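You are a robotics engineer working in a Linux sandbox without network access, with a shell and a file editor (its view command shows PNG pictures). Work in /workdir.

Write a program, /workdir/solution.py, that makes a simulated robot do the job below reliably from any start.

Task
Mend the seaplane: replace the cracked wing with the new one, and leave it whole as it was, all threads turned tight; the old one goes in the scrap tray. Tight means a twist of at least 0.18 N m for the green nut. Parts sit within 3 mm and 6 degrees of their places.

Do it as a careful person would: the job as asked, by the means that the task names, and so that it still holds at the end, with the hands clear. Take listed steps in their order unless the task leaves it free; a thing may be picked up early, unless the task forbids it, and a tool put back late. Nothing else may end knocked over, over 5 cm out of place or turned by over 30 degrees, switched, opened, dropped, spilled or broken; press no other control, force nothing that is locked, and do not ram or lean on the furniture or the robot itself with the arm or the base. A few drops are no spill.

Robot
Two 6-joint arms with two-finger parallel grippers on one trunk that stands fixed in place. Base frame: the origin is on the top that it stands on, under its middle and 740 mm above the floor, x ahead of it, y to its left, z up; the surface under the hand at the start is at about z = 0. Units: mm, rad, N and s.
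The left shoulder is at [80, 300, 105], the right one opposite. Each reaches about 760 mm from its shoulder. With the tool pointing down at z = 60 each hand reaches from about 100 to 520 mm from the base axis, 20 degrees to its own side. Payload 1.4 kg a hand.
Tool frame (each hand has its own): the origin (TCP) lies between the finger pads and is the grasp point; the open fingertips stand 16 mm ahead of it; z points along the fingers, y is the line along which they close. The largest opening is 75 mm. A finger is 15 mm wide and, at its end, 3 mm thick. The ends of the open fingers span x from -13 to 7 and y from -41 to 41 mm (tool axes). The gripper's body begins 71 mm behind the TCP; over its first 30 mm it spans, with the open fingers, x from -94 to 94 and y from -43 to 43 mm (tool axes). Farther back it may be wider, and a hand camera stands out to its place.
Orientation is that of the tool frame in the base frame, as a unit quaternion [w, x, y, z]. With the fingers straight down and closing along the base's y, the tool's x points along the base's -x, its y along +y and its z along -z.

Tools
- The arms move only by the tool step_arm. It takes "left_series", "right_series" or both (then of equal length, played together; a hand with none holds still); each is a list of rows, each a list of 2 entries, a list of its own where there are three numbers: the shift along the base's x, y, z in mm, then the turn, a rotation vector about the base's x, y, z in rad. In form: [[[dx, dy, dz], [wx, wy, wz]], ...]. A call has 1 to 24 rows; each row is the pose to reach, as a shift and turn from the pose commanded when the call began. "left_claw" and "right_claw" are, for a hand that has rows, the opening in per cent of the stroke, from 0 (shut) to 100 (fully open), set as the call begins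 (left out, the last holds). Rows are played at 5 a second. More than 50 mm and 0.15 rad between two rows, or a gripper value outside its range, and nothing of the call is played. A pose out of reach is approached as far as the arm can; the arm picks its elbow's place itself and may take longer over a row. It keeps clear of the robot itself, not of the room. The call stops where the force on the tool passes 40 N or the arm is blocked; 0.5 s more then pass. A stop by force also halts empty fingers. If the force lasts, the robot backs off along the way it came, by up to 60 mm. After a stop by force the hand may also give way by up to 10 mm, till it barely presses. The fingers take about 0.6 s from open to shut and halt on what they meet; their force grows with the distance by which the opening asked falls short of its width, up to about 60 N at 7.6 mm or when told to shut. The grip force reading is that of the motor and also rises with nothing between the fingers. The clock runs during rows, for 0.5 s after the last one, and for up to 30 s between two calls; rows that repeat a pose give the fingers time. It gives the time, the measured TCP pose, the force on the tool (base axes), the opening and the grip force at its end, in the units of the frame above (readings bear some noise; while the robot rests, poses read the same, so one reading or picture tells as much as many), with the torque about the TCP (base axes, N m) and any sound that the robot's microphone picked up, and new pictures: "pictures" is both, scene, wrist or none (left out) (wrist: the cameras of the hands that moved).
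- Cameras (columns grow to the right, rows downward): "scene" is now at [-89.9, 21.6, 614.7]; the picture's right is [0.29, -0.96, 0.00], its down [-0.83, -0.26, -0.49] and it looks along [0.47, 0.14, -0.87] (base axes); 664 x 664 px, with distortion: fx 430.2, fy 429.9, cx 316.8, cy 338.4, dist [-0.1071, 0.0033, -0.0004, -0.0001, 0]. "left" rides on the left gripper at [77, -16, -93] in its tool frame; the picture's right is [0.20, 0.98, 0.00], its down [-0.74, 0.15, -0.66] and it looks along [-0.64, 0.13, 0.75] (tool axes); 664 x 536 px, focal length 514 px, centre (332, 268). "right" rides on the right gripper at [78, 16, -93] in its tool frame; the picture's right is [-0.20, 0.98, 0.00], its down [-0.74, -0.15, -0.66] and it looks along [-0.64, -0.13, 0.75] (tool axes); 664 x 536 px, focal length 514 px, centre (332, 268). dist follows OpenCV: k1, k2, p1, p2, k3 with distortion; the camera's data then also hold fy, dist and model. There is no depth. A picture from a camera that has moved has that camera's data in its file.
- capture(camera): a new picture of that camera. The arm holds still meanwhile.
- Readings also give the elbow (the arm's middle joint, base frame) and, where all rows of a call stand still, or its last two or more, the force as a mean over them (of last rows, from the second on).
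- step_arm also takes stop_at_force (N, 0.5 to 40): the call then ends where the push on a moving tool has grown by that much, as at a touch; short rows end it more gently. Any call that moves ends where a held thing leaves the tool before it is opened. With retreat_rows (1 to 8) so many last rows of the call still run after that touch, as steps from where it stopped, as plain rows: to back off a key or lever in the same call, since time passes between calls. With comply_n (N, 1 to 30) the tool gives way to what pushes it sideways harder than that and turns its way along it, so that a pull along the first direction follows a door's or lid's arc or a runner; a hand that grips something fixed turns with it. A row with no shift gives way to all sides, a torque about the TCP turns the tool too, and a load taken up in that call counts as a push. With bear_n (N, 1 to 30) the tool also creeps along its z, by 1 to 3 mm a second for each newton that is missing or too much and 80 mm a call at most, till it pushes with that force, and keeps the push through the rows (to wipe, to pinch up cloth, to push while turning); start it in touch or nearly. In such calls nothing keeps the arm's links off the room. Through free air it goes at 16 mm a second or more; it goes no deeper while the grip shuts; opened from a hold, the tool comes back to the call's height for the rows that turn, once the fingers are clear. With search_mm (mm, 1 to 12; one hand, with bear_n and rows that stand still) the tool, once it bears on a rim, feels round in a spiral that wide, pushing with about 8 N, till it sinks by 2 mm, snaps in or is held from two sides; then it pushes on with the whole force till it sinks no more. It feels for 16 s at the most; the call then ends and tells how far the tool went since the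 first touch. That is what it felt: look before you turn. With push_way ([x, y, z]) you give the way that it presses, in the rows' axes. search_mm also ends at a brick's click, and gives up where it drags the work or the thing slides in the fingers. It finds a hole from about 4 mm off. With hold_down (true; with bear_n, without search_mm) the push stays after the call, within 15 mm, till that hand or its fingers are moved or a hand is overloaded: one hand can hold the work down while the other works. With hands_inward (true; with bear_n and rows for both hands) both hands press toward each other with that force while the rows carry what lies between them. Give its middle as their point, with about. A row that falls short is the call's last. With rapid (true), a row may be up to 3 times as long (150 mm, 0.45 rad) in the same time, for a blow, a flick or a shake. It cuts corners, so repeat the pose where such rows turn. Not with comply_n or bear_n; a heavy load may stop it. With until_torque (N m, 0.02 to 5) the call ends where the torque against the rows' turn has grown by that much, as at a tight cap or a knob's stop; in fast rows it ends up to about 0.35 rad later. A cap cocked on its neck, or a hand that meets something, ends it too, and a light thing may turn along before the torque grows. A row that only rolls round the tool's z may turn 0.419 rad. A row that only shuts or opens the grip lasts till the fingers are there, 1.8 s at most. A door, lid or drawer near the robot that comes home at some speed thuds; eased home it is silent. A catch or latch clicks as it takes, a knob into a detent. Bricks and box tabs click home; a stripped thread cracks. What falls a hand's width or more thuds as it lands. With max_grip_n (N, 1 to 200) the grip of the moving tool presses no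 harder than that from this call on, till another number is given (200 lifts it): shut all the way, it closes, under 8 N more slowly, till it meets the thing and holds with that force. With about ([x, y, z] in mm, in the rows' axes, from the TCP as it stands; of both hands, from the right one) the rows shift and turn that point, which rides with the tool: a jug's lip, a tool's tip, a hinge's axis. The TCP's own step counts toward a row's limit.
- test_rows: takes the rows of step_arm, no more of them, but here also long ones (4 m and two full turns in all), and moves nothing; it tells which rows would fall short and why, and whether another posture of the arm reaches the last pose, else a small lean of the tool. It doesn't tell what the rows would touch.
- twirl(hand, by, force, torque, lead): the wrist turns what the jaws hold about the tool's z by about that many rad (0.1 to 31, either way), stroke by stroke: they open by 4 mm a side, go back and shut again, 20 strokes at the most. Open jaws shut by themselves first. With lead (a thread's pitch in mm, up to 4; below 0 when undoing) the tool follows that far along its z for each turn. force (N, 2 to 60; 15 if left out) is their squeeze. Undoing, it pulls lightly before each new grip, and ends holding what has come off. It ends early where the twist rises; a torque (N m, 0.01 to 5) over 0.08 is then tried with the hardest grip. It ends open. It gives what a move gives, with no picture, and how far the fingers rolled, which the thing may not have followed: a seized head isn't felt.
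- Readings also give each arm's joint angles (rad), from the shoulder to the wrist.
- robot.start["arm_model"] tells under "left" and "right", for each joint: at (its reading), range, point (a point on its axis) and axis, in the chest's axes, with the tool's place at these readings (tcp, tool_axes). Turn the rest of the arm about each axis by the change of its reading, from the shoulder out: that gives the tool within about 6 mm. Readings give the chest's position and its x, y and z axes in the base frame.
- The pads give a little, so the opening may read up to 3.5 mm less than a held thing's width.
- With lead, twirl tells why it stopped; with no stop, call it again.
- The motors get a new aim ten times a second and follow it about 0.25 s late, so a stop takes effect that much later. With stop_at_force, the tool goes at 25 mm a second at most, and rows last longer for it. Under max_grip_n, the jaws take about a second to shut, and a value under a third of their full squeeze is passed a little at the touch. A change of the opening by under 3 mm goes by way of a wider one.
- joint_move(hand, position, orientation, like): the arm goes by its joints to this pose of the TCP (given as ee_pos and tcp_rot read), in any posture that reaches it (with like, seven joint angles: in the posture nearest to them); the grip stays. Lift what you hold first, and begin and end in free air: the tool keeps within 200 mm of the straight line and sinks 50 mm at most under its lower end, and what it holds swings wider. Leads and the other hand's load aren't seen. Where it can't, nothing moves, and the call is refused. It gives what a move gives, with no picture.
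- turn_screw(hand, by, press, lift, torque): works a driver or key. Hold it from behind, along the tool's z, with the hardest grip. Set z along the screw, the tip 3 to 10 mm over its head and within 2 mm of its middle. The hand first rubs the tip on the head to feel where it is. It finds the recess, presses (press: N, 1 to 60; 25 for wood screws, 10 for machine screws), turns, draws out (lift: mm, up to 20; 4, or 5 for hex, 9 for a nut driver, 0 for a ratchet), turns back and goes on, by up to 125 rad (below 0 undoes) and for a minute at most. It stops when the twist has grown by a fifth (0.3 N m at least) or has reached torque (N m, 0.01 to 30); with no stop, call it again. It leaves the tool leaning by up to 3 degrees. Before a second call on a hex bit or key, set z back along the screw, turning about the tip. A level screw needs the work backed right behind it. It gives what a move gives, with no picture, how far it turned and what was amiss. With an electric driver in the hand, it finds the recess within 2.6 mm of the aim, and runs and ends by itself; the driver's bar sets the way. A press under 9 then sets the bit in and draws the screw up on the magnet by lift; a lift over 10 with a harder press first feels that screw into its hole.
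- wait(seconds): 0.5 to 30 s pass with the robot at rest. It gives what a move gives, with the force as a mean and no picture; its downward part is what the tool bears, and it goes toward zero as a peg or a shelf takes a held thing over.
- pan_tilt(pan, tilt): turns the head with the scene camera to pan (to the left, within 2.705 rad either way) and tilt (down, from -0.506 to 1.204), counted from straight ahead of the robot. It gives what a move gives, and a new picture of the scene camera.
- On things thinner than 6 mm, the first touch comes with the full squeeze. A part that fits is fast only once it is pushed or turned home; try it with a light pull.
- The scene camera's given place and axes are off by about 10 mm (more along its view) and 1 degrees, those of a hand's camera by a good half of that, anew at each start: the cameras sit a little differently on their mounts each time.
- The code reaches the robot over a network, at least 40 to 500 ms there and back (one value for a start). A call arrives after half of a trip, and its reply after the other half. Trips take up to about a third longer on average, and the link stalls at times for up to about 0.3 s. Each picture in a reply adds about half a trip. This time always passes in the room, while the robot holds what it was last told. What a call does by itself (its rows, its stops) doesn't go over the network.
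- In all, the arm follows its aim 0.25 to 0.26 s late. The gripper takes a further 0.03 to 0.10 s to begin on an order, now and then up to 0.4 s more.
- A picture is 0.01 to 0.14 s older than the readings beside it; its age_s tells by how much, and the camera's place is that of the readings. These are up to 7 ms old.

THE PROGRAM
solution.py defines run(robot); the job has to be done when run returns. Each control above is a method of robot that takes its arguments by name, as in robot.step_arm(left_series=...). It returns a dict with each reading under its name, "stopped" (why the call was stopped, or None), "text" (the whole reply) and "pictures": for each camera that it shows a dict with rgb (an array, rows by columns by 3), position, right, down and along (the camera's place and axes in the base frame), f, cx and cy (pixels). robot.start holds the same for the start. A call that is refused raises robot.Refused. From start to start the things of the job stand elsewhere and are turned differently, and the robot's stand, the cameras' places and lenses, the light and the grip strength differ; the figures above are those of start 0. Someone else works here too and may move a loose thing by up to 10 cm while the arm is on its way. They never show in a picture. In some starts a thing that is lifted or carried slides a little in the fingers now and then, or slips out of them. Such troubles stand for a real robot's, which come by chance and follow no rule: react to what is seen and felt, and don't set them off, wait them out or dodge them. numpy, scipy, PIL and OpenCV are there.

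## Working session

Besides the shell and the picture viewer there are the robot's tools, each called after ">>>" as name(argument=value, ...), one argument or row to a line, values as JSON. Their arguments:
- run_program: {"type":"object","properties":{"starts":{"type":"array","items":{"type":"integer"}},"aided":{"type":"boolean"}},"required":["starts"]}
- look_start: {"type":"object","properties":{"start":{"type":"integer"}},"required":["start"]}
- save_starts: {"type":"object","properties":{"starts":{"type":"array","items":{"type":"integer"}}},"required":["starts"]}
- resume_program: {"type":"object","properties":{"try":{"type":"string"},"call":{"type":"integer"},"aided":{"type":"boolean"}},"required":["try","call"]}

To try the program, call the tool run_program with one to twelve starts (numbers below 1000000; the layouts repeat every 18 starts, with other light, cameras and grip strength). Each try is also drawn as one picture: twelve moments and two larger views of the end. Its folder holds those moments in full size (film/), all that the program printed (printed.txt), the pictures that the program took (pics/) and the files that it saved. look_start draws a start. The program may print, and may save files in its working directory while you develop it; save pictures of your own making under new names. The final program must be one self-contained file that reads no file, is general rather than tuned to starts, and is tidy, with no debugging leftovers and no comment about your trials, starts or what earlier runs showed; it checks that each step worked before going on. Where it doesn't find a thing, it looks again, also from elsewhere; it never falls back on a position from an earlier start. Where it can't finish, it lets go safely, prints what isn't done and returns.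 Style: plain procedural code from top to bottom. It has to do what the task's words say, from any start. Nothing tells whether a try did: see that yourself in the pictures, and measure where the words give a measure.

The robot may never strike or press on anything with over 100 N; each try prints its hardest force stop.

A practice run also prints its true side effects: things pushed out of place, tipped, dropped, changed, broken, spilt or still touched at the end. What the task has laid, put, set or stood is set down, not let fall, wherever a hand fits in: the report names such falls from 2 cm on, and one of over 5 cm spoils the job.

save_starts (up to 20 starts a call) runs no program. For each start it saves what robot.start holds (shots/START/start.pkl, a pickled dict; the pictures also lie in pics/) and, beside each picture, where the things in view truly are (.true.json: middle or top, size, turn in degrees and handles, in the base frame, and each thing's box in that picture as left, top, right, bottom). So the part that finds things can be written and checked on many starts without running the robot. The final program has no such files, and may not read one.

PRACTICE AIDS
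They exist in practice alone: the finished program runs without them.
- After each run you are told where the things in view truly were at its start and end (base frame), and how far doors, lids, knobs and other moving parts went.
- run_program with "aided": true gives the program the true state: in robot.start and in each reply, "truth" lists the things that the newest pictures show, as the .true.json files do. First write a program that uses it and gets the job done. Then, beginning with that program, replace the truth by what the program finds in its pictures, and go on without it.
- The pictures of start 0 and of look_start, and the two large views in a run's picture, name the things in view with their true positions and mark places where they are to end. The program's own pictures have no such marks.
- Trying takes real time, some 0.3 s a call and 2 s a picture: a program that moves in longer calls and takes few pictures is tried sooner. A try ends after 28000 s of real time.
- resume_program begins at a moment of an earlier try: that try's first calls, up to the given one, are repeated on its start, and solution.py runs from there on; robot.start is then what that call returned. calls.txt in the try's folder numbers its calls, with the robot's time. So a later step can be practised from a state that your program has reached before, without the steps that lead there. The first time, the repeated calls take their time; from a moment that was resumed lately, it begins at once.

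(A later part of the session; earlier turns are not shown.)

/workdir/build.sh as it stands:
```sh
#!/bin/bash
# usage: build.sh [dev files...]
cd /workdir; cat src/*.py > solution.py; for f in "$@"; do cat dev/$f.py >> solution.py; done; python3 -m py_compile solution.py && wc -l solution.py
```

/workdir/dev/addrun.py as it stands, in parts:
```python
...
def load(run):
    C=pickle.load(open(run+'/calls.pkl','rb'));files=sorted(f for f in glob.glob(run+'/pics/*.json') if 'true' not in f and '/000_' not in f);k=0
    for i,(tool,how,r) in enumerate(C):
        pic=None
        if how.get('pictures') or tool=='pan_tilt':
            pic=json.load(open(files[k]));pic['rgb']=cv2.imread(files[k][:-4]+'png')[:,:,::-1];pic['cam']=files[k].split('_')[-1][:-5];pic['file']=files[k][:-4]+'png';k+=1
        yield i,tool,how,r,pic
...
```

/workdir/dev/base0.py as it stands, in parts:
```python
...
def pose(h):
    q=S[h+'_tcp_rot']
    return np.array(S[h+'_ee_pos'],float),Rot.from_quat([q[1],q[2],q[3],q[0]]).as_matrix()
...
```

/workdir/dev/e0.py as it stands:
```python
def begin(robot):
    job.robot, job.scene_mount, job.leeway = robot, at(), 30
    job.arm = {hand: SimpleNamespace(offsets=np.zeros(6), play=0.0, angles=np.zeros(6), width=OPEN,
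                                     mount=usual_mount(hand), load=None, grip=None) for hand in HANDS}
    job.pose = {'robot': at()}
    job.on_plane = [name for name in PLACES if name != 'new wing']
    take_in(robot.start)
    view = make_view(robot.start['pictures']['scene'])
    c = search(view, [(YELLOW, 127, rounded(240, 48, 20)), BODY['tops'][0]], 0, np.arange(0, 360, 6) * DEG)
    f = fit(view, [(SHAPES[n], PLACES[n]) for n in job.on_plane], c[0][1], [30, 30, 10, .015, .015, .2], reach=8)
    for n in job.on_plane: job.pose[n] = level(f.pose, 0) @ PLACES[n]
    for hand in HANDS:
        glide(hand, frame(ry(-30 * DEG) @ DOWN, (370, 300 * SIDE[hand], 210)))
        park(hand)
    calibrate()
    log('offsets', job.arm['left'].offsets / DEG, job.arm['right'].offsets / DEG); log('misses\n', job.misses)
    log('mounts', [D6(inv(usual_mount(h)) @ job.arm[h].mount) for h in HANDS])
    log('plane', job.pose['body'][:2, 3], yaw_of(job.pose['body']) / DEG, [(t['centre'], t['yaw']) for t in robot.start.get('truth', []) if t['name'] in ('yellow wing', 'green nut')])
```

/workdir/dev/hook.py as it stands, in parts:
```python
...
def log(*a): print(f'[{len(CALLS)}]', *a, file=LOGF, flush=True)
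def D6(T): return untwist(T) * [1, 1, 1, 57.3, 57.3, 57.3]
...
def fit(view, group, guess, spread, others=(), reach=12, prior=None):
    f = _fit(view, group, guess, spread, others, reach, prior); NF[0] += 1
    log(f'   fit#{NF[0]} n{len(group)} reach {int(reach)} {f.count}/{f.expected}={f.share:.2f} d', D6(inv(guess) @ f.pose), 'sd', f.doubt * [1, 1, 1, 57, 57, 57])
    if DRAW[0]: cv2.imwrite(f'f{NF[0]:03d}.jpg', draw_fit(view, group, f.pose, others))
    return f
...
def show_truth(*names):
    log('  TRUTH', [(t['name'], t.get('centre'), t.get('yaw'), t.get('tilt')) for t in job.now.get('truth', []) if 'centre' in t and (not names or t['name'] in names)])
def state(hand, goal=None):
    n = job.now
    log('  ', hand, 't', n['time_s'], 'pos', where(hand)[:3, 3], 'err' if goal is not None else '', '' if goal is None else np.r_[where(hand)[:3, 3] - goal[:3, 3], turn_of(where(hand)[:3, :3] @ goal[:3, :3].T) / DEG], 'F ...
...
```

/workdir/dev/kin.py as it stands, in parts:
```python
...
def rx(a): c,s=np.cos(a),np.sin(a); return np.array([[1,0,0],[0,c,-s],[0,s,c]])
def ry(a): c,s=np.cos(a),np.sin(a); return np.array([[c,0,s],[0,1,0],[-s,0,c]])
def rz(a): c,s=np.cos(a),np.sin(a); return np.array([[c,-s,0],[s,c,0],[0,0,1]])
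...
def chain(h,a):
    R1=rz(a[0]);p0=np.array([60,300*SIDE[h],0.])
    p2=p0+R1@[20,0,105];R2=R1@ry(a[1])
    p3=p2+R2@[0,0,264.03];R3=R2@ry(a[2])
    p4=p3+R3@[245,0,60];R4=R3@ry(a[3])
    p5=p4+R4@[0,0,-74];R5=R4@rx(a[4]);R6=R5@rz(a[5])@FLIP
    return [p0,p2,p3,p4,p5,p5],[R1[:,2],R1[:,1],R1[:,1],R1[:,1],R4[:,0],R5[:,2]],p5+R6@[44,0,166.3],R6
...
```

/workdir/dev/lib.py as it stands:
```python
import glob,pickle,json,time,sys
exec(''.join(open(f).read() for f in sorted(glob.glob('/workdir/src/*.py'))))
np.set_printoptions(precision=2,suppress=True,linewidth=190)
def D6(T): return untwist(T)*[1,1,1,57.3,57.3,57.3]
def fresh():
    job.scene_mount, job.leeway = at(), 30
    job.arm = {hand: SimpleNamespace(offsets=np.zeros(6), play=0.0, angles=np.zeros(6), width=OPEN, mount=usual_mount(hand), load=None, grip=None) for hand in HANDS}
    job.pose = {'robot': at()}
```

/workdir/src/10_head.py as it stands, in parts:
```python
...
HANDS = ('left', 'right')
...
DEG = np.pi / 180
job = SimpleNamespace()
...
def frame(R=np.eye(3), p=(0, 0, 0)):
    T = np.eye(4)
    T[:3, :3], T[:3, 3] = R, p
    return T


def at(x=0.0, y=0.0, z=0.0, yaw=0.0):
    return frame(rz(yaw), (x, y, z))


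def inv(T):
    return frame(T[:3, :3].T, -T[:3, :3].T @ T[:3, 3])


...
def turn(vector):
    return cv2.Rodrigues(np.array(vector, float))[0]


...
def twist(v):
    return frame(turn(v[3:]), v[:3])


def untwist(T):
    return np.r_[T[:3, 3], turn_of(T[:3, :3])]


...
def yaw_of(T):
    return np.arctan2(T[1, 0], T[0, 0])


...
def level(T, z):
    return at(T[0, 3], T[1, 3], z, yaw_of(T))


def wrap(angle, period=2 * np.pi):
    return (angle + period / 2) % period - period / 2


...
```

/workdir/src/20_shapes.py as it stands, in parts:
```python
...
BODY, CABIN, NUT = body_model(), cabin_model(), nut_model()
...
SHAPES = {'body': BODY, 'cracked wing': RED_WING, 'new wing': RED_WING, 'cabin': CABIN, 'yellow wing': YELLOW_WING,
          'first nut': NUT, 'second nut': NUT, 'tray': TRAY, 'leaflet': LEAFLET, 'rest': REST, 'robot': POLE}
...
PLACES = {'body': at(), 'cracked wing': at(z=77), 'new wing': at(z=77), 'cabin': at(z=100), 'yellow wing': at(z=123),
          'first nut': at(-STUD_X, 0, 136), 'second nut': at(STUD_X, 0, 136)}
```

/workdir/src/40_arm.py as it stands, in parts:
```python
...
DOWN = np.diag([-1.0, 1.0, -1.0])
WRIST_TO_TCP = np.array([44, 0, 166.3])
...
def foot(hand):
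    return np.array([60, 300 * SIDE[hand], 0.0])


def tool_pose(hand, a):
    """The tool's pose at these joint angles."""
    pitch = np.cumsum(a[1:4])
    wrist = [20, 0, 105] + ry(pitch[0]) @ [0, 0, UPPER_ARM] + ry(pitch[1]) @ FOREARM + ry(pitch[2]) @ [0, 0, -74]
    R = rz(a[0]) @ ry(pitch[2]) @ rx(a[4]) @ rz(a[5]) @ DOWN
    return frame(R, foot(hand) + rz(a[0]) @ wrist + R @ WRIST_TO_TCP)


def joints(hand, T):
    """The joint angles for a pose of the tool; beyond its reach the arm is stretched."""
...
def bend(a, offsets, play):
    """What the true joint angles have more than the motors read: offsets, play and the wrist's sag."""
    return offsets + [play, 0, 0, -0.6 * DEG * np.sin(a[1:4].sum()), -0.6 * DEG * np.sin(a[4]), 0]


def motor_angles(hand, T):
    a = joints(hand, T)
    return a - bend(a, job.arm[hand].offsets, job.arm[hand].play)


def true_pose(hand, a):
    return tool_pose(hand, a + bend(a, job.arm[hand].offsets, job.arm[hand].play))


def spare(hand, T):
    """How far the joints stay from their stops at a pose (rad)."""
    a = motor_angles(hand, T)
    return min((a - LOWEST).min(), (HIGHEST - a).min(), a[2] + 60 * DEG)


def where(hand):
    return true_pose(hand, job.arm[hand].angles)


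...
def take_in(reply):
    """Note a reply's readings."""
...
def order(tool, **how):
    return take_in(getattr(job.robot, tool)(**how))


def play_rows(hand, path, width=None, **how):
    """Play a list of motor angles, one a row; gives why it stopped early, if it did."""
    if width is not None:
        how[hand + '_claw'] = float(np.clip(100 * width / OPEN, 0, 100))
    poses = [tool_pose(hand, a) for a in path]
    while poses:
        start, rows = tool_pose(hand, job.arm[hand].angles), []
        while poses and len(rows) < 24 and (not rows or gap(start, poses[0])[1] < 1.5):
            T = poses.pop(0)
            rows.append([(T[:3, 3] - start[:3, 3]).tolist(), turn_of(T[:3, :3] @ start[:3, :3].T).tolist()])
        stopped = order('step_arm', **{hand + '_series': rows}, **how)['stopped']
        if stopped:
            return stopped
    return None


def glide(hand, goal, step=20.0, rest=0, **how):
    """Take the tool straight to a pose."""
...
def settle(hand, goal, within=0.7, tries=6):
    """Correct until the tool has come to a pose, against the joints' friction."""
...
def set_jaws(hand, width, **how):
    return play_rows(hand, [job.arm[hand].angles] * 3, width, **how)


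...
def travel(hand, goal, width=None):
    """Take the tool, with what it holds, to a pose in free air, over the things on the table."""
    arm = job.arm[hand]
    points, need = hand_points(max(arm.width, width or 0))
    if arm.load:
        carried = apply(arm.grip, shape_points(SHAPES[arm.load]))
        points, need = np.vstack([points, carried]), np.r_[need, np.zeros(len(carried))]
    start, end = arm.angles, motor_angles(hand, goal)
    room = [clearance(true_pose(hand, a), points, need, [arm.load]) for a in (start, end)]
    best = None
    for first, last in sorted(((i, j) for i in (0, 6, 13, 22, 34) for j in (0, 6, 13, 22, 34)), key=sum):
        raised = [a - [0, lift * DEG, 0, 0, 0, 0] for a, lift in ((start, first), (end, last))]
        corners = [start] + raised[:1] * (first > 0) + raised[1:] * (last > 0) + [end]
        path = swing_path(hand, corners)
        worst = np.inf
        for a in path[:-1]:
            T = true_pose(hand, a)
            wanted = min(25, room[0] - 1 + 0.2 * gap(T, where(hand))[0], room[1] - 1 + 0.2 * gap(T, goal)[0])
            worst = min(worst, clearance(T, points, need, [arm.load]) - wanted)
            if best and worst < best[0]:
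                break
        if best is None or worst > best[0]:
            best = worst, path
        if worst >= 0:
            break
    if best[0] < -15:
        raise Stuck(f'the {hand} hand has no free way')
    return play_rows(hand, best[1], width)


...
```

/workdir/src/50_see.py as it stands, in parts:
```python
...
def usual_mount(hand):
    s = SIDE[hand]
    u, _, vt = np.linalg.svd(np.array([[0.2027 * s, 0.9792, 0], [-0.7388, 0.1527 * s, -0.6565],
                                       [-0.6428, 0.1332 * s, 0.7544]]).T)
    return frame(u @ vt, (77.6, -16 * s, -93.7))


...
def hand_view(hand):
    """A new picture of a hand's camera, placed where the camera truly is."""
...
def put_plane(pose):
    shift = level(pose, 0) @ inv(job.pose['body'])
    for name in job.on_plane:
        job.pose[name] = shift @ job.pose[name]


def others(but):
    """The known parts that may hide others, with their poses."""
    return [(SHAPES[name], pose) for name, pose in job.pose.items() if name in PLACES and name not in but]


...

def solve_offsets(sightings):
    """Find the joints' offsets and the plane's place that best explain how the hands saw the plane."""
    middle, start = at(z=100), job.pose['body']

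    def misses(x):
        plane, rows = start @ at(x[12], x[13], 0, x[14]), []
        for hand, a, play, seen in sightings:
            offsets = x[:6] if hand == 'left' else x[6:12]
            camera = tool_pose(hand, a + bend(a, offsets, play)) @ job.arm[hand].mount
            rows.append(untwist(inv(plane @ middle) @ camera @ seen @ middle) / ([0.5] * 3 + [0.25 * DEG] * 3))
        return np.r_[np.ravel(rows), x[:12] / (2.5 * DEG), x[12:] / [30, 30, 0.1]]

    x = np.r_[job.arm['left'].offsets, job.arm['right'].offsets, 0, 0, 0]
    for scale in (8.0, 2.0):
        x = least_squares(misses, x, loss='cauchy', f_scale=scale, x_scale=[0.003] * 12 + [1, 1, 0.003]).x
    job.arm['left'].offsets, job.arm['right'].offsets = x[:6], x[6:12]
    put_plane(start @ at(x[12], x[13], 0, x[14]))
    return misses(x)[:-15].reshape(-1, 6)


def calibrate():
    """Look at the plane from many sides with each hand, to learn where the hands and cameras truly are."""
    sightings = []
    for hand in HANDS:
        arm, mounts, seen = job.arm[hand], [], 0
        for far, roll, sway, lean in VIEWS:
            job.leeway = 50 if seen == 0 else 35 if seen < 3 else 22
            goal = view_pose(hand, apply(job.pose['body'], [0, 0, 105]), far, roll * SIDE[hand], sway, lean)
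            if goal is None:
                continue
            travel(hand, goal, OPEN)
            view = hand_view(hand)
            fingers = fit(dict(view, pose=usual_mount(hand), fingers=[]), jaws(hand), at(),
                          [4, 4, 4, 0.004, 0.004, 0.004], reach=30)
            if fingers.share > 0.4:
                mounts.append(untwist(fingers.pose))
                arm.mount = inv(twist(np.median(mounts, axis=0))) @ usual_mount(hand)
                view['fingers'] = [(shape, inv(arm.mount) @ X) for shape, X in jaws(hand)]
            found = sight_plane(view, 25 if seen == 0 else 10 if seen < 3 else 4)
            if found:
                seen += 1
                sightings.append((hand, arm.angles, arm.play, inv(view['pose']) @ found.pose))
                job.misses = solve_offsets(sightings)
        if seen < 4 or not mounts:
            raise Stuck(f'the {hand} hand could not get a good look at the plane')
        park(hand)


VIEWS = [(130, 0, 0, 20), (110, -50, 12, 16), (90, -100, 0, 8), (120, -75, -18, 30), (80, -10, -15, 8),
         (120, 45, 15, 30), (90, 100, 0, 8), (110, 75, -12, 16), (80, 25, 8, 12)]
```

```bash
cd /workdir/dev; cat > t14.py <<'E'
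exec(open('/workdir/dev/lib.py').read())
out=pickle.load(open('/workdir/dev/sight.pkl','rb'))
mid=at(z=100)
from kin import chain
def grav(h,a):
    pts,axs,p,R=chain(h,a)
    coms=[None,(pts[1]+pts[2])/2,(pts[2]+pts[3])/2,pts[3],pts[4],pts[4]+R@[5,0,70]];ms=[0,1.47,.98,.47,.4,.65]
    return np.array([sum(np.cross(coms[j]-pts[i],[0,0,-9.81e-3*ms[j]])@axs[i] for j in range(max(i,1),6)) for i in range(6)])
def fk2(h,a,e):
    T=frame(p=foot(h))@twist(e[:6])@at(yaw=a[0])@frame(ry(a[1]),[20,0,105])@at(yaw=e[6])@frame(ry(a[2]),[0,0,264.03+e[7]])@frame(ry(a[3]),[245+e[8],0,60])@frame(rx(a[4])@rz(a[5])@DOWN,[0,0,-74])@frame(p=WRIST_TO_TCP)
    return T
G=dict(none=[],tilt=[3,4],shift=[0,1,2],base=[0,1,2,3,4],roll3=[6],links=[7,8],gain=list(range(9,15)),grav=list(range(16,21)),ptilt=[21,22],pz=[23],pall=[21,22,23],pxy=[24,25],pxyt=[21,22,23,24,25])
sig=np.r_[10,10,10,.02,.02,.02,.03,5,5,[.02]*6,[.02]*6,.02,.02,5,10,10]
def solve(S,M,P,h,idx,sm=[1]*3+[.01]*3):
    S=[s for s in S if s[0]==h];Gr=[grav(h,s[1]) for s in S];am=np.mean([s[1] for s in S],0);gm=np.mean(Gr,0)
    mount=inv(twist(np.median([m[2] for m in M[h] if m[0]>60 and m[1]>.4],0)))@usual_mount(h)
    def res(x):
        rows=[];e=np.zeros(26);e[idx]=x[12:];Q=inv(P@mid@twist([e[24],e[25],e[23],e[21],e[22],0]));m=twist(x[6:12])@mount
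        for (_,a,play,seen),g in zip(S,Gr):
            b=bend(a,x[:6],play)+e[9:15]*(a-am)+e[15:21]*(g-gm)
            rows.append(untwist(Q@fk2(h,a+b,e)@m@seen@mid)/([.5]*3+[.2*DEG]*3))
        return np.r_[np.ravel(rows),x[:6]/(2.5*DEG),x[6:12]/sm,x[12:]/sig[idx]]
    r=least_squares(res,np.zeros(12+len(idx)),x_scale='jac',loss='soft_l1',f_scale=2,max_nfev=12)
    return r.cost,r.x[12:]*np.where(sig[idx]<1,57.3,1)
keys=[(r,h) for r in out for h in HANDS if not(r.endswith('17') and h=='right')]
for g in (sys.argv[1:] or G):
    R=[solve(*out[r],h,G[g]) for r,h in keys];print(g,[round(c) for c,_ in R])
    if sum(c for c,_ in R)<450: print(np.array([x for _,x in R]).T)
E
python3 t14.py
```

```text
none [272, 69, 93, 95, 83, 121, 72, 93, 21, 128, 49]
tilt [176, 33, 107, 85, 72, 91, 57, 68, 7, 79, 42]
shift [98, 61, 91, 35, 74, 49, 57, 37, 16, 15, 21]
base [21, 23, 20, 21, 24, 19, 24, 9, 5, 8, 6]
[[ 12.83   4.67   7.91  10.66   7.7   10.86   4.53  13.72   4.48 -19.12  11.44]
 [ -3.19  -0.75   3.55  -3.96   3.51   0.11  -4.44  -2.99   0.64   4.8    0.87]
 [ -1.59   0.01  -1.11  -1.62  -0.38  -1.42  -1.61  -2.37   1.16  -0.77  -1.78]
 [  0.43  -0.35   0.3   -0.23   0.16   0.42  -0.22   0.2   -0.12   0.03   0.  ]
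 [ -1.27  -1.14  -1.21  -0.51  -1.06  -0.75  -0.88  -1.4   -1.28  -0.98  -1.34]]
roll3 [271, 68, 89, 92, 81, 119, 72, 93, 20, 207, 47]
links [179, 66, 91, 93, 82, 80, 62, 59, 19, 88, 33]
gain [159, 65, 89, 92, 81, 79, 59, 53, 15, 172, 19]
grav [180, 66, 88, 94, 80, 98, 59, 56, 16, 181, 24]
ptilt [234, 28, 52, 91, 63, 97, 53, 73, 7, 83, 43]
pz [269, 68, 92, 95, 81, 103, 66, 92, 21, 105, 41]
pall [233, 28, 52, 91, 63, 94, 52, 73, 6, 79, 34]
pxy [118, 61, 91, 36, 75, 49, 58, 37, 16, 62, 21]
pxyt [22, 23, 20, 21, 24, 19, 24, 9, 5, 10, 6]
[[-1.35 -0.94 -1.21 -0.53 -0.75 -0.52 -0.89 -1.39 -1.08 -0.92 -1.3 ]
 [ 0.05  0.73 -0.32  0.2  -0.76 -0.69 -0.19  0.3   0.67 -0.19 -0.21]
 [-0.53 -0.8   0.34  1.61 -1.42  1.32 -0.2  -0.44 -2.19  0.6  -3.18]
 [-7.4  -1.06  3.13 -3.4   6.06  3.62 -2.33 -6.99 -0.11 -1.41  2.62]
 [-8.74 -2.49 -5.74 -9.82 -2.85 -8.84 -4.47 -9.5  -2.86 19.51 -9.12]]
```

```bash
cd /workdir/dev; sed -e 's/T=frame(p=foot(h))@twist(e\[:6\])@at(yaw=a\[0\])/T=frame(p=foot(h))@at(yaw=a[0])@twist(e[:6])/' -e 's/^G=dict(/G=dict(r1=[0,1,2,3],r2=[0,1,3],r3=[1,3],/' t14.py > t15.py; python3 t15.py r1 r2 r3; sed -e 's/^G=dict(/G=dict(b1=[0,4],b2=[0,1,3,4],b3=[0,1,2,3,4,9,10,11,12,13,14],/' t14.py > t16.py; python3 t16.py b1 b2 b3
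```

```text
r1 [170, 50, 79, 69, 78, 79, 53, 54, 15, 69, 33]
r2 [170, 50, 79, 71, 80, 93, 54, 56, 16, 67, 36]
r3 [266, 53, 81, 71, 81, 115, 66, 81, 18, 147, 46]
b1 [51, 24, 37, 46, 41, 21, 56, 15, 6, 12, 6]
[[ 15.61   4.8    6.09   8.57   6.51  11.2    2.12  16.71   5.66 -24.42  11.5 ]
 [ -1.93  -1.26  -1.17  -0.33  -0.96  -0.97  -0.66  -1.87  -1.38  -0.52  -1.39]]
b2 [22, 23, 21, 22, 24, 19, 24, 10, 5, 9, 6]
[[ 12.88   4.67   7.7   10.53   7.69  10.67   4.39  13.57   4.66 -19.72  11.02]
 [ -2.78  -0.75   3.73  -4.26   3.58   0.45  -4.7   -2.76   0.92   5.     0.87]
 [  0.46  -0.34   0.31  -0.25   0.16   0.44  -0.23   0.2   -0.12   0.01   0.02]
 [ -1.28  -1.14  -1.2   -0.51  -1.06  -0.74  -0.88  -1.4   -1.29  -1.    -1.33]]
b3 [19, 19, 19, 19, 22, 18, 19, 11, 4, 105, 5]
[[13.38  5.65  8.47 11.34  8.28 11.19  5.4   9.53  2.97 -6.11  9.92]
 [-3.7   2.08  2.24 -2.55  2.69 -0.5  -3.48  1.14 -0.29 -9.23 -0.01]
 [-1.47  0.29 -1.27 -1.47 -0.43 -0.95 -1.22  1.63  0.7  -6.61 -0.83]
 [ 0.42  0.06  0.14  0.02 -0.07  0.38 -0.06  1.05 -0.38 -0.51 -0.25]
 [-1.31 -1.32 -1.27 -0.62 -1.2  -0.78 -0.99 -0.7  -1.01 -1.18 -0.97]
 [-0.03  0.19  0.14 -0.1  -0.16  0.01 -0.11  0.27 -0.03  0.76  0.07]
 [ 0.31  0.29  0.28  0.25  0.23  0.17  0.36 -0.06  0.25  1.4   0.01]
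 [ 0.08 -0.06  0.07 -0.03  0.02  0.05  0.07  0.79  0.12 -0.16  0.13]
 [-0.03 -0.04 -0.01 -0.04 -0.14  0.15 -0.1   0.87 -0.05 -0.1   0.29]
 [-0.09 -0.44 -0.18 -0.29 -0.39 -0.05 -0.26  1.09  0.27 -1.66  0.38]
 [ 0.   -0.04 -0.01 -0.01 -0.01 -0.   -0.08 -0.03 -0.04 -0.14 -0.01]]
```

```bash
cd /workdir; python3 - <<'E'
s=open('src/40_arm.py').read()
s=s.replace("""    a = joints(hand, T)
    return a - bend(a, job.arm[hand].offsets, job.arm[hand].play)
""","""    arm = job.arm[hand]
    a = joints(hand, inv(arm.stand) @ T)
    return a - bend(a, arm.offsets, arm.play)
""")
s=s.replace("""    return tool_pose(hand, a + bend(a, job.arm[hand].offsets, job.arm[hand].play))
""","""    arm = job.arm[hand]
    return arm.stand @ tool_pose(hand, a + bend(a, arm.offsets, arm.play))
""")
open('src/40_arm.py','w').write(s)
s=open('src/50_see.py').read()
i=s.index("def solve_offsets");j=s.index("def calibrate")
s=s[:i]+'''def arm_errors(hand, x):
    """From numbers of unit spread: the joints' offsets, how the arm stands, and where its camera sits."""
    stand = twist(np.r_[x[6:9] * [3, 3, 1.5], x[9] * 0.3 * DEG, (x[10] * 0.5 - 1) * DEG, 0])
    return (x[:6] * np.radians([1.5, 1.2, 1.2, 2.5, 2, 3]), frame(p=foot(hand)) @ stand @ frame(p=-foot(hand)),
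            frame(turn(x[11:14] * 0.25 * DEG)) @ job.arm[hand].mount_by_fingers)


def solve_arms(sightings, x, start):
    """Find the arms' errors and the plane's place that best explain how the hands saw the plane."""
    middle = at(z=100)

    def unpack(x):
        return ({'left': arm_errors('left', x[:14]), 'right': arm_errors('right', x[14:28])},
                start @ at(30 * x[28], 30 * x[29], 0, 0.1 * x[30]))

    def misses(x):
        errors, plane = unpack(x)
        rows = []
        for hand, a, play, seen in sightings:
            offsets, stand, mount = errors[hand]
            camera = stand @ tool_pose(hand, a + bend(a, offsets, play)) @ mount
            rows.append(untwist(inv(plane @ middle) @ camera @ seen @ middle) / ([0.35] * 3 + [0.12 * DEG] * 3))
        return np.r_[np.ravel(rows), x]

    for loss in ('soft_l1', 'cauchy'):
        x = least_squares(misses, x, loss=loss, f_scale=3.0, max_nfev=15, ftol=1e-3).x
    errors, plane = unpack(x)
    for hand, arm in job.arm.items():
        arm.offsets, arm.stand, arm.mount = errors[hand]
    put_plane(plane)
    job.misses = misses(x)[:-31].reshape(-1, 6)
    return x


'''+s[j:]
s=s.replace("""    sightings = []
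    for hand in HANDS:""","""    sightings, x, start = [], np.zeros(31), job.pose['body']
    for hand in HANDS:""")
s=s.replace("""                arm.mount = inv(twist(np.median(mounts, axis=0))) @ usual_mount(hand)
""","""                arm.mount = arm.mount_by_fingers = inv(twist(np.median(mounts, axis=0))) @ usual_mount(hand)
                view['pose'] = where(hand) @ arm.mount
""")
s=s.replace("job.misses = solve_offsets(sightings)","x = solve_arms(sightings, x, start)")
s=s.replace("""VIEWS = [(130, 0, 0, 20), (110, -50, 12, 16), (90, -100, 0, 8), (120, -75, -18, 30), (80, -10, -15, 8),
         (120, 45, 15, 30), (90, 100, 0, 8), (110, 75, -12, 16), (80, 25, 8, 12)]""","""VIEWS = [(130, 0, 0, 20), (110, -50, 12, 16), (100, -100, 0, 8), (80, -20, -15, 8),
         (130, 45, 15, 32), (90, 100, 0, 8), (110, 70, -15, 16)]""")
open('src/50_see.py','w').write(s)
s=open('dev/e0.py').read()
s=s.replace("mount=usual_mount(hand),","stand=at(), mount=usual_mount(hand), mount_by_fingers=usual_mount(hand),")
s=s.replace("log('misses\\n', job.misses)","log('misses', job.misses.std(0), abs(job.misses).max(0))")
s=s.replace("    calibrate()\n","    DRAW[0] = False; calibrate(); DRAW[0] = True\n")
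s+='''
def nut_grip(hand, name, height=10.5):
    P = job.pose[name]
    opts = [frame(P[:3, :3] @ rz(k * 60 * DEG + 90 * DEG) @ DOWN, P[:3, 3] + [0, 0, height]) for k in range(6)]
    log([(round(spare(hand, T) / DEG), round(motor_angles(hand, T)[5] / DEG)) for T in opts])
    return opts
def look_part(hand, name, doubt=3, reach=12):
    view = hand_view(hand)
    return fit(view, [(SHAPES[name], at())], job.pose[name], [doubt, doubt, doubt, .01, .01, .3], others([name]), reach)
'''
open('dev/e0.py','w').write(s)
s=open('dev/lib.py').read()
s=s.replace("mount=usual_mount(hand),","stand=at(), mount=usual_mount(hand), mount_by_fingers=usual_mount(hand),")
open('dev/lib.py','w').write(s)
E
cat > dev/e1.py <<'E'
@guarded
def run(robot):
    begin(robot)
    name='first nut';hand='left'
    G=min(nut_grip(hand,name),key=lambda T:abs(motor_angles(hand,T)[5]))
    travel(hand,G@at(z=-35),45)
    settle(hand,G@at(z=-30));state(hand,G@at(z=-30))
    f=look_part(hand,name)
    glide(hand,G,6);state(hand,G);settle(hand,G);state(hand,G)
    f=look_part(hand,name);show_truth('green nut')
    pickle.dump({k:v for k,v in vars(job).items() if k not in('robot','now')},open('job.pkl','wb'))
    log('CHECKPOINT',len(CALLS))
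    set_jaws(hand,0,max_grip_n=20);state(hand,G)
    f=look_part(hand,name)
    for by in (-2.0,-4.0,-6.0):
        order('twirl',hand=hand,by=by,force=20,lead=-3.0);state(hand,G)
        f=look_part(hand,name,10,30);show_truth('green nut','seaplane body');job.pose[name]=f.pose
E
./build.sh hook e0 e1
```

```text
877 solution.py
```

>>> run_program(
  starts=[0],
  aided=true,
)

```text
start 0: the program ran to its end; ended at 360 s after 56 calls; force stops 0; side effects: sp roof is still touched; picture: runs/009_start0/film.png
truly, at the start (base frame, mm): seaplane body middle [259.0, 82.0, 70.0], turned -70.0 degrees; new wing middle [385.0, 329.0, 19.0], turned 33.0 degrees; cabin block middle [228.0, 71.0, 100.0], turned -70.0 degrees; yellow wing middle [228.0, 71.0, 123.0], turned -70.0 degrees; green nut middle [217.0, 102.0, 136.0], turned -70.0 degrees; green nut middle [239.0, 40.0, 136.0], turned -70.0 degrees; cracked wing middle [228.0, 71.0, 77.0], turned -70.0 degrees; scrap top [355.0, -120.0, 4.0], turned -90.0 degrees; wing rest middle [385.0, 329.0, 7.0], turned -57.0 degrees; scrap tray middle [355.0, -120.0, 14.0], turned -90.0 degrees; seaplane leaflet middle [645.0, 175.0, 133.0], turned -87.0 degrees
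truly, at the end (base frame, mm): seaplane body middle [257.0, 83.0, 70.0], turned -67.0 degrees; new wing middle [385.0, 329.0, 19.0], turned 33.0 degrees; cabin block middle [227.0, 69.0, 100.0], turned -67.0 degrees; yellow wing middle [227.0, 69.0, 123.0], turned -67.0 degrees; green nut middle [214.0, 100.0, 136.0], turned 19.0 degrees; green nut middle [239.0, 39.0, 136.0], turned -66.0 degrees; cracked wing middle [227.0, 70.0, 77.0], turned -67.0 degrees; scrap top [355.0, -120.0, 4.0], turned -90.0 degrees; scrap tray middle [355.0, -120.0, 14.0], turned -90.0 degrees; wing rest middle [385.0, 329.0, 7.0], turned -57.0 degrees; seaplane leaflet middle [645.0, 175.0, 133.0], turned -87.0 degrees
```

```bash
cd /workdir; d=$(ls -d runs/*_start0 | tail -1); grep -v ' n2 ' $d/log.txt | cut -c1-420
```

```text
[0]    fit#1 n6 reach 8 577/700=0.82 d [ 3.82  1.09  1.1   0.   -0.84  1.4 ] sd [0.33 0.75 0.92 0.19 0.18 0.14]
[7]    fit#3 n6 reach 90 361/429=0.84 d [  6.37 -16.29   8.12  -2.36  -3.76   5.34] sd [0.24 0.17 0.21 0.07 0.07 0.06]
[9]    fit#5 n6 reach 46 295/342=0.86 d [ 2.61 -0.58  1.96 -0.45 -1.22 -0.21] sd [0.38 0.23 0.23 0.11 0.09 0.08]
[11]    fit#7 n6 reach 50 274/402=0.68 d [-0.84  0.24  0.11  0.07  0.11  0.04] sd [0.22 0.26 0.18 0.13 0.1  0.09]
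[13]    fit#9 n6 reach 24 333/389=0.86 d [ 0.17 -0.51  0.07 -0.18 -0.17  0.03] sd [0.2  0.15 0.15 0.07 0.07 0.06]
[15]    fit#11 n6 reach 20 480/544=0.88 d [ 0.33 -0.75  0.01 -0.28  0.01 -0.12] sd [0.15 0.2  0.12 0.07 0.06 0.07]
[17]    fit#13 n6 reach 23 398/481=0.83 d [-0.47 -0.14 -0.22 -0.14  0.05 -0.  ] sd [0.15 0.15 0.15 0.07 0.07 0.05]
[19]    fit#15 n6 reach 21 432/574=0.75 d [-0.14  0.62  0.09  0.01  0.06  0.06] sd [0.14 0.15 0.14 0.06 0.07 0.04]
[23]    fit#17 n6 reach 90 454/502=0.90 d [-2.38  6.88  7.56 -0.01  2.21 -1.05] sd [0.18 0.19 0.16 0.07 0.07 0.06]
[25]    fit#19 n6 reach 50 288/344=0.84 d [ 0.29 -1.06 -0.11 -0.11 -0.08  0.03] sd [0.29 0.16 0.18 0.07 0.09 0.07]
[27]    fit#21 n6 reach 52 248/336=0.74 d [ 0.32 -0.17  0.19 -0.01  0.19  0.06] sd [0.27 0.34 0.22 0.15 0.1  0.07]
[29]    fit#23 n6 reach 24 427/487=0.88 d [ 0.21 -0.32  0.03 -0.06  0.    0.15] sd [0.15 0.16 0.12 0.06 0.06 0.06]
[31]    fit#25 n6 reach 21 491/555=0.88 d [ 0.88  0.74  0.42 -0.07 -0.2  -0.07] sd [0.15 0.17 0.13 0.07 0.06 0.06]
[33]    fit#27 n6 reach 23 367/475=0.77 d [ 0.64 -0.53  0.25  0.02 -0.11  0.2 ] sd [0.15 0.14 0.16 0.06 0.07 0.05]
[35] offsets [ 0.67  0.73  0.35  2.3   0.54 -5.32] [ 0.89  1.1  -0.04  0.56 -0.88  1.32]
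[35] misses [0.71 0.6  0.27 0.61 0.41 0.41] [1.3  1.15 0.57 1.13 1.03 0.8 ]
[35] mounts [array([-1.34,  0.8 , -1.07,  0.13, -0.02, -0.26]), array([ 3.13, -3.6 ,  5.33,  0.24, -0.01, -0.23])]
[35] plane [218.53  74.42] -69.3457991750577 [([228.0, 71.0, 123.0], -70.0), ([217.0, 102.0, 136.0], -70.0), ([239.0, 40.0, 136.0], -70.0)]
[35] [(10, 68), (-11, 129), (-42, -160), (9, -92), (10, -36), (10, 15)]
[42]    left t 116.0 pos [206.8  105.06 176.9 ] err [-0.09 -0.24  0.4  -0.13 -0.23 -0.09] F [0.8, -1.7, -1.0] M [-0.04, 0.0, -0.02] w 45.2 0.1
[43]    fit#28 n1 reach 12 53/60=0.88 d [-0.51 -0.17  0.34  0.05  0.1  -0.03] sd [0.3  0.29 0.68 0.53 0.54 1.05]
[44]    left t 119.7 pos [206.89 105.82 148.12] err [ 0.    0.52  1.62  0.02 -0.08 -0.06] F [0.7, -0.9, 0.9] M [0.0, 0.04, -0.02] w 45.2 0.0
[47]    left t 123.0 pos [206.81 105.89 146.24] err [-0.08  0.59 -0.26  0.08  0.12  0.42] F [-1.3, 2.3, -1.4] M [0.02, -0.04, -0.02] w 45.2 0.0
[48]    fit#29 n1 reach 12 47/57=0.82 d [-0.39 -0.54  0.44  0.03  0.05  0.17] sd [0.27 0.27 0.48 0.53 0.54 1.03]
[48]   TRUTH [('green nut', [217.0, 102.0, 136.0], -70.0, 0), ('green nut', [239.0, 40.0, 136.0], -70.0, 0)]
[48] CHECKPOINT 48
[49]    left t 127.3 pos [207.46 104.74 146.85] err [ 0.57 -0.57  0.35 -0.29 -0.    0.19] F [0.6, -0.1, 0.3] M [0.01, 0.02, 0.01] w 26.4 17.3
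[50]    fit#30 n1 reach 12 38/50=0.76 d [-0.74 -0.29  0.53 -0.05 -0.03 -0.1 ] sd [0.28 0.31 0.53 0.55 0.54 1.26]
[51] twirl {'hand': 'left', 'by': -2.0, 'force': 20, 'lead': -3.0} -> None | fingers rolled: -1.169 strokes: 4
[51]    left t 202.8 pos [197.54  98.56 145.56] err [ -9.35  -6.74  -0.94   0.61   1.27 102.08] F [0.2, -0.7, 0.7] M [0.02, 0.04, 0.03] w 74.4 0.0
[52]    fit#31 n1 reach 30 41/57=0.72 d [-0.24 -4.63  0.32  0.02 -0.08  3.2 ] sd [0.4  0.31 0.57 0.52 0.55 1.04]
[52]   TRUTH [('seaplane body', [256.0, 83.0, 70.0], -67.0, 0), ('green nut', [212.0, 100.0, 136.0], -7.0, 0), ('green nut', [238.0, 39.0, 136.0], -66.0, 0)]
[53] twirl {'hand': 'left', 'by': -4.0, 'force': 20, 'lead': -3.0} -> None | fingers rolled: -0.419 strokes: 3
[53]    left t 284.1 pos [199.41  98.24 145.79] err [ -7.48  -7.06  -0.71  -0.25   0.94 102.29] F [0.7, 0.5, -0.1] M [0.02, -0.01, 0.0] w 74.9 0.1
[54]    fit#32 n1 reach 30 44/60=0.73 d [ 0.51 -0.73  0.38 -0.05 -0.05 24.71] sd [0.24 0.38 0.51 0.54 0.54 1.19]
[54]   TRUTH [('seaplane body', [257.0, 83.0, 70.0], -67.0, 0), ('green nut', [213.0, 100.0, 136.0], 18.0, 0), ('green nut', [239.0, 39.0, 136.0], -66.0, 0)]
[55] twirl {'hand': 'left', 'by': -6.0, 'force': 20, 'lead': -3.0} -> None | fingers rolled: -0.052 strokes: 3
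[55]    left t 358.6 pos [203.52 100.01 144.89] err [ -3.37  -5.29  -1.61  -0.99   3.05 109.93] F [-0.5, 0.0, 0.8] M [0.0, -0.01, -0.01] w 74.4 0.0
[56]    fit#33 n1 reach 30 41/60=0.68 d [ 0.67  1.48 -0.03 -0.06 -0.06  1.08] sd [0.28 0.35 0.54 0.54 0.55 1.15]
[56]   TRUTH [('seaplane body', [257.0, 83.0, 70.0], -67.0, 0), ('green nut', [214.0, 100.0, 136.0], 19.0, 0), ('green nut', [239.0, 39.0, 136.0], -66.0, 0)]
[56] END real 348 cpu 7 sim 359.6
```

```bash
cd /workdir; cat >> dev/e0.py <<'E'
def restore(robot, path):
    vars(job).update(pickle.load(open('/workdir/runs/' + path, 'rb'))); job.robot = robot; take_in(robot.start)
def checkpoint(name='job'):
    pickle.dump({k: v for k, v in vars(job).items() if k not in ('robot', 'now')}, open(name + '.pkl', 'wb')); log('CHECKPOINT', name, len(CALLS))
def roll_path(hand, A, angle, rise=0.0, step=0.13):
    n = int(abs(angle) / step) + 1
    return [motor_angles(hand, frame(rz(angle * t) @ A[:3, :3], A[:3, 3] + [0, 0, rise * t])) for t in np.arange(1, n + 1) / n]
E
sed -i 's/gap(start, poses\[0\])\[1\] < 1.5/gap(start, poses[0])[1] < 3.0/' src/40_arm.py
cat > dev/e1.py <<'E'
@guarded
def run(robot):
    restore(robot,'009_start0/job.pkl')
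    name='first nut';hand='left'
    base=[n for n in job.on_plane if 'nut' not in n]
    for k in range(14):
        G=min([T for T in nut_grip(hand,name) if motor_angles(hand,T)[5]>-112*DEG],key=lambda T:motor_angles(hand,T)[5])
        here=where(hand);ang=wrap(yaw_of(G)-yaw_of(here),2*np.pi)
        if ang>0.5: ang-=2*np.pi
        play_rows(hand,roll_path(hand,frame(here[:3,:3],G[:3,3]),ang),44);settle(hand,G,1.0,3);state(hand,G)
        set_jaws(hand,0,max_grip_n=25);state(hand,G)
        play_rows(hand,roll_path(hand,G,165*DEG,0.8));state(hand,G)
        job.pose[name]=job.pose[name]@at(yaw=165*DEG)
        set_jaws(hand,44)
        view=hand_view(hand)
        f=fit(view,[(SHAPES[n],PLACES[n]) for n in base],job.pose['body'],[5,5,1,.005,.005,.1],others(base),20);put_plane(f.pose)
        f=fit(view,[(NUT,at())],job.pose[name],[1,1,2,.01,.01,.3],others([name]),12)
        job.pose[name]=level(f.pose,f.pose[2,3]);log('NUT',k,D6(inv(job.pose['body'])@job.pose[name]))
        show_truth('green nut','seaplane body')
        if f.pose[2,3]>146.5: break
    checkpoint()
E
./build.sh hook e0 e1
```

```text
888 solution.py
```

>>> resume_program(
  try="009_start0",
  call=48,
  aided=true,
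)

```text
start 0: the program ran to its end; ended at 346 s after 82 calls; force stops 0; side effects: none; picture: runs/010_start0/film.png
truly, at the start (base frame, mm): seaplane body middle [259.0, 82.0, 70.0], turned -70.0 degrees; new wing middle [385.0, 329.0, 19.0], turned 33.0 degrees; cabin block middle [228.0, 71.0, 100.0], turned -70.0 degrees; yellow wing middle [228.0, 71.0, 123.0], turned -70.0 degrees; green nut middle [217.0, 102.0, 136.0], turned -70.0 degrees; green nut middle [239.0, 40.0, 136.0], turned -70.0 degrees; cracked wing middle [228.0, 71.0, 77.0], turned -70.0 degrees; scrap top [355.0, -120.0, 4.0], turned -90.0 degrees; wing rest middle [385.0, 329.0, 7.0], turned -57.0 degrees; scrap tray middle [355.0, -120.0, 14.0], turned -90.0 degrees; seaplane leaflet middle [645.0, 175.0, 133.0], turned -87.0 degrees
truly, at the end (base frame, mm): seaplane body middle [248.0, 92.0, 70.0], turned -59.0 degrees; new wing middle [385.0, 329.0, 19.0], turned 33.0 degrees; cabin block middle [220.0, 75.0, 100.0], turned -59.0 degrees; yellow wing middle [220.0, 75.0, 123.0], turned -59.0 degrees; green nut middle [203.0, 103.0, 147.0], turned 100.0 degrees; green nut middle [237.0, 46.0, 136.0], turned -59.0 degrees; cracked wing middle [220.0, 75.0, 77.0], turned -59.0 degrees; scrap top [355.0, -120.0, 4.0], turned -90.0 degrees; scrap tray middle [355.0, -120.0, 14.0], turned -90.0 degrees; wing rest middle [385.0, 329.0, 7.0], turned -57.0 degrees; seaplane leaflet middle [645.0, 175.0, 133.0], turned -87.0 degrees
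```

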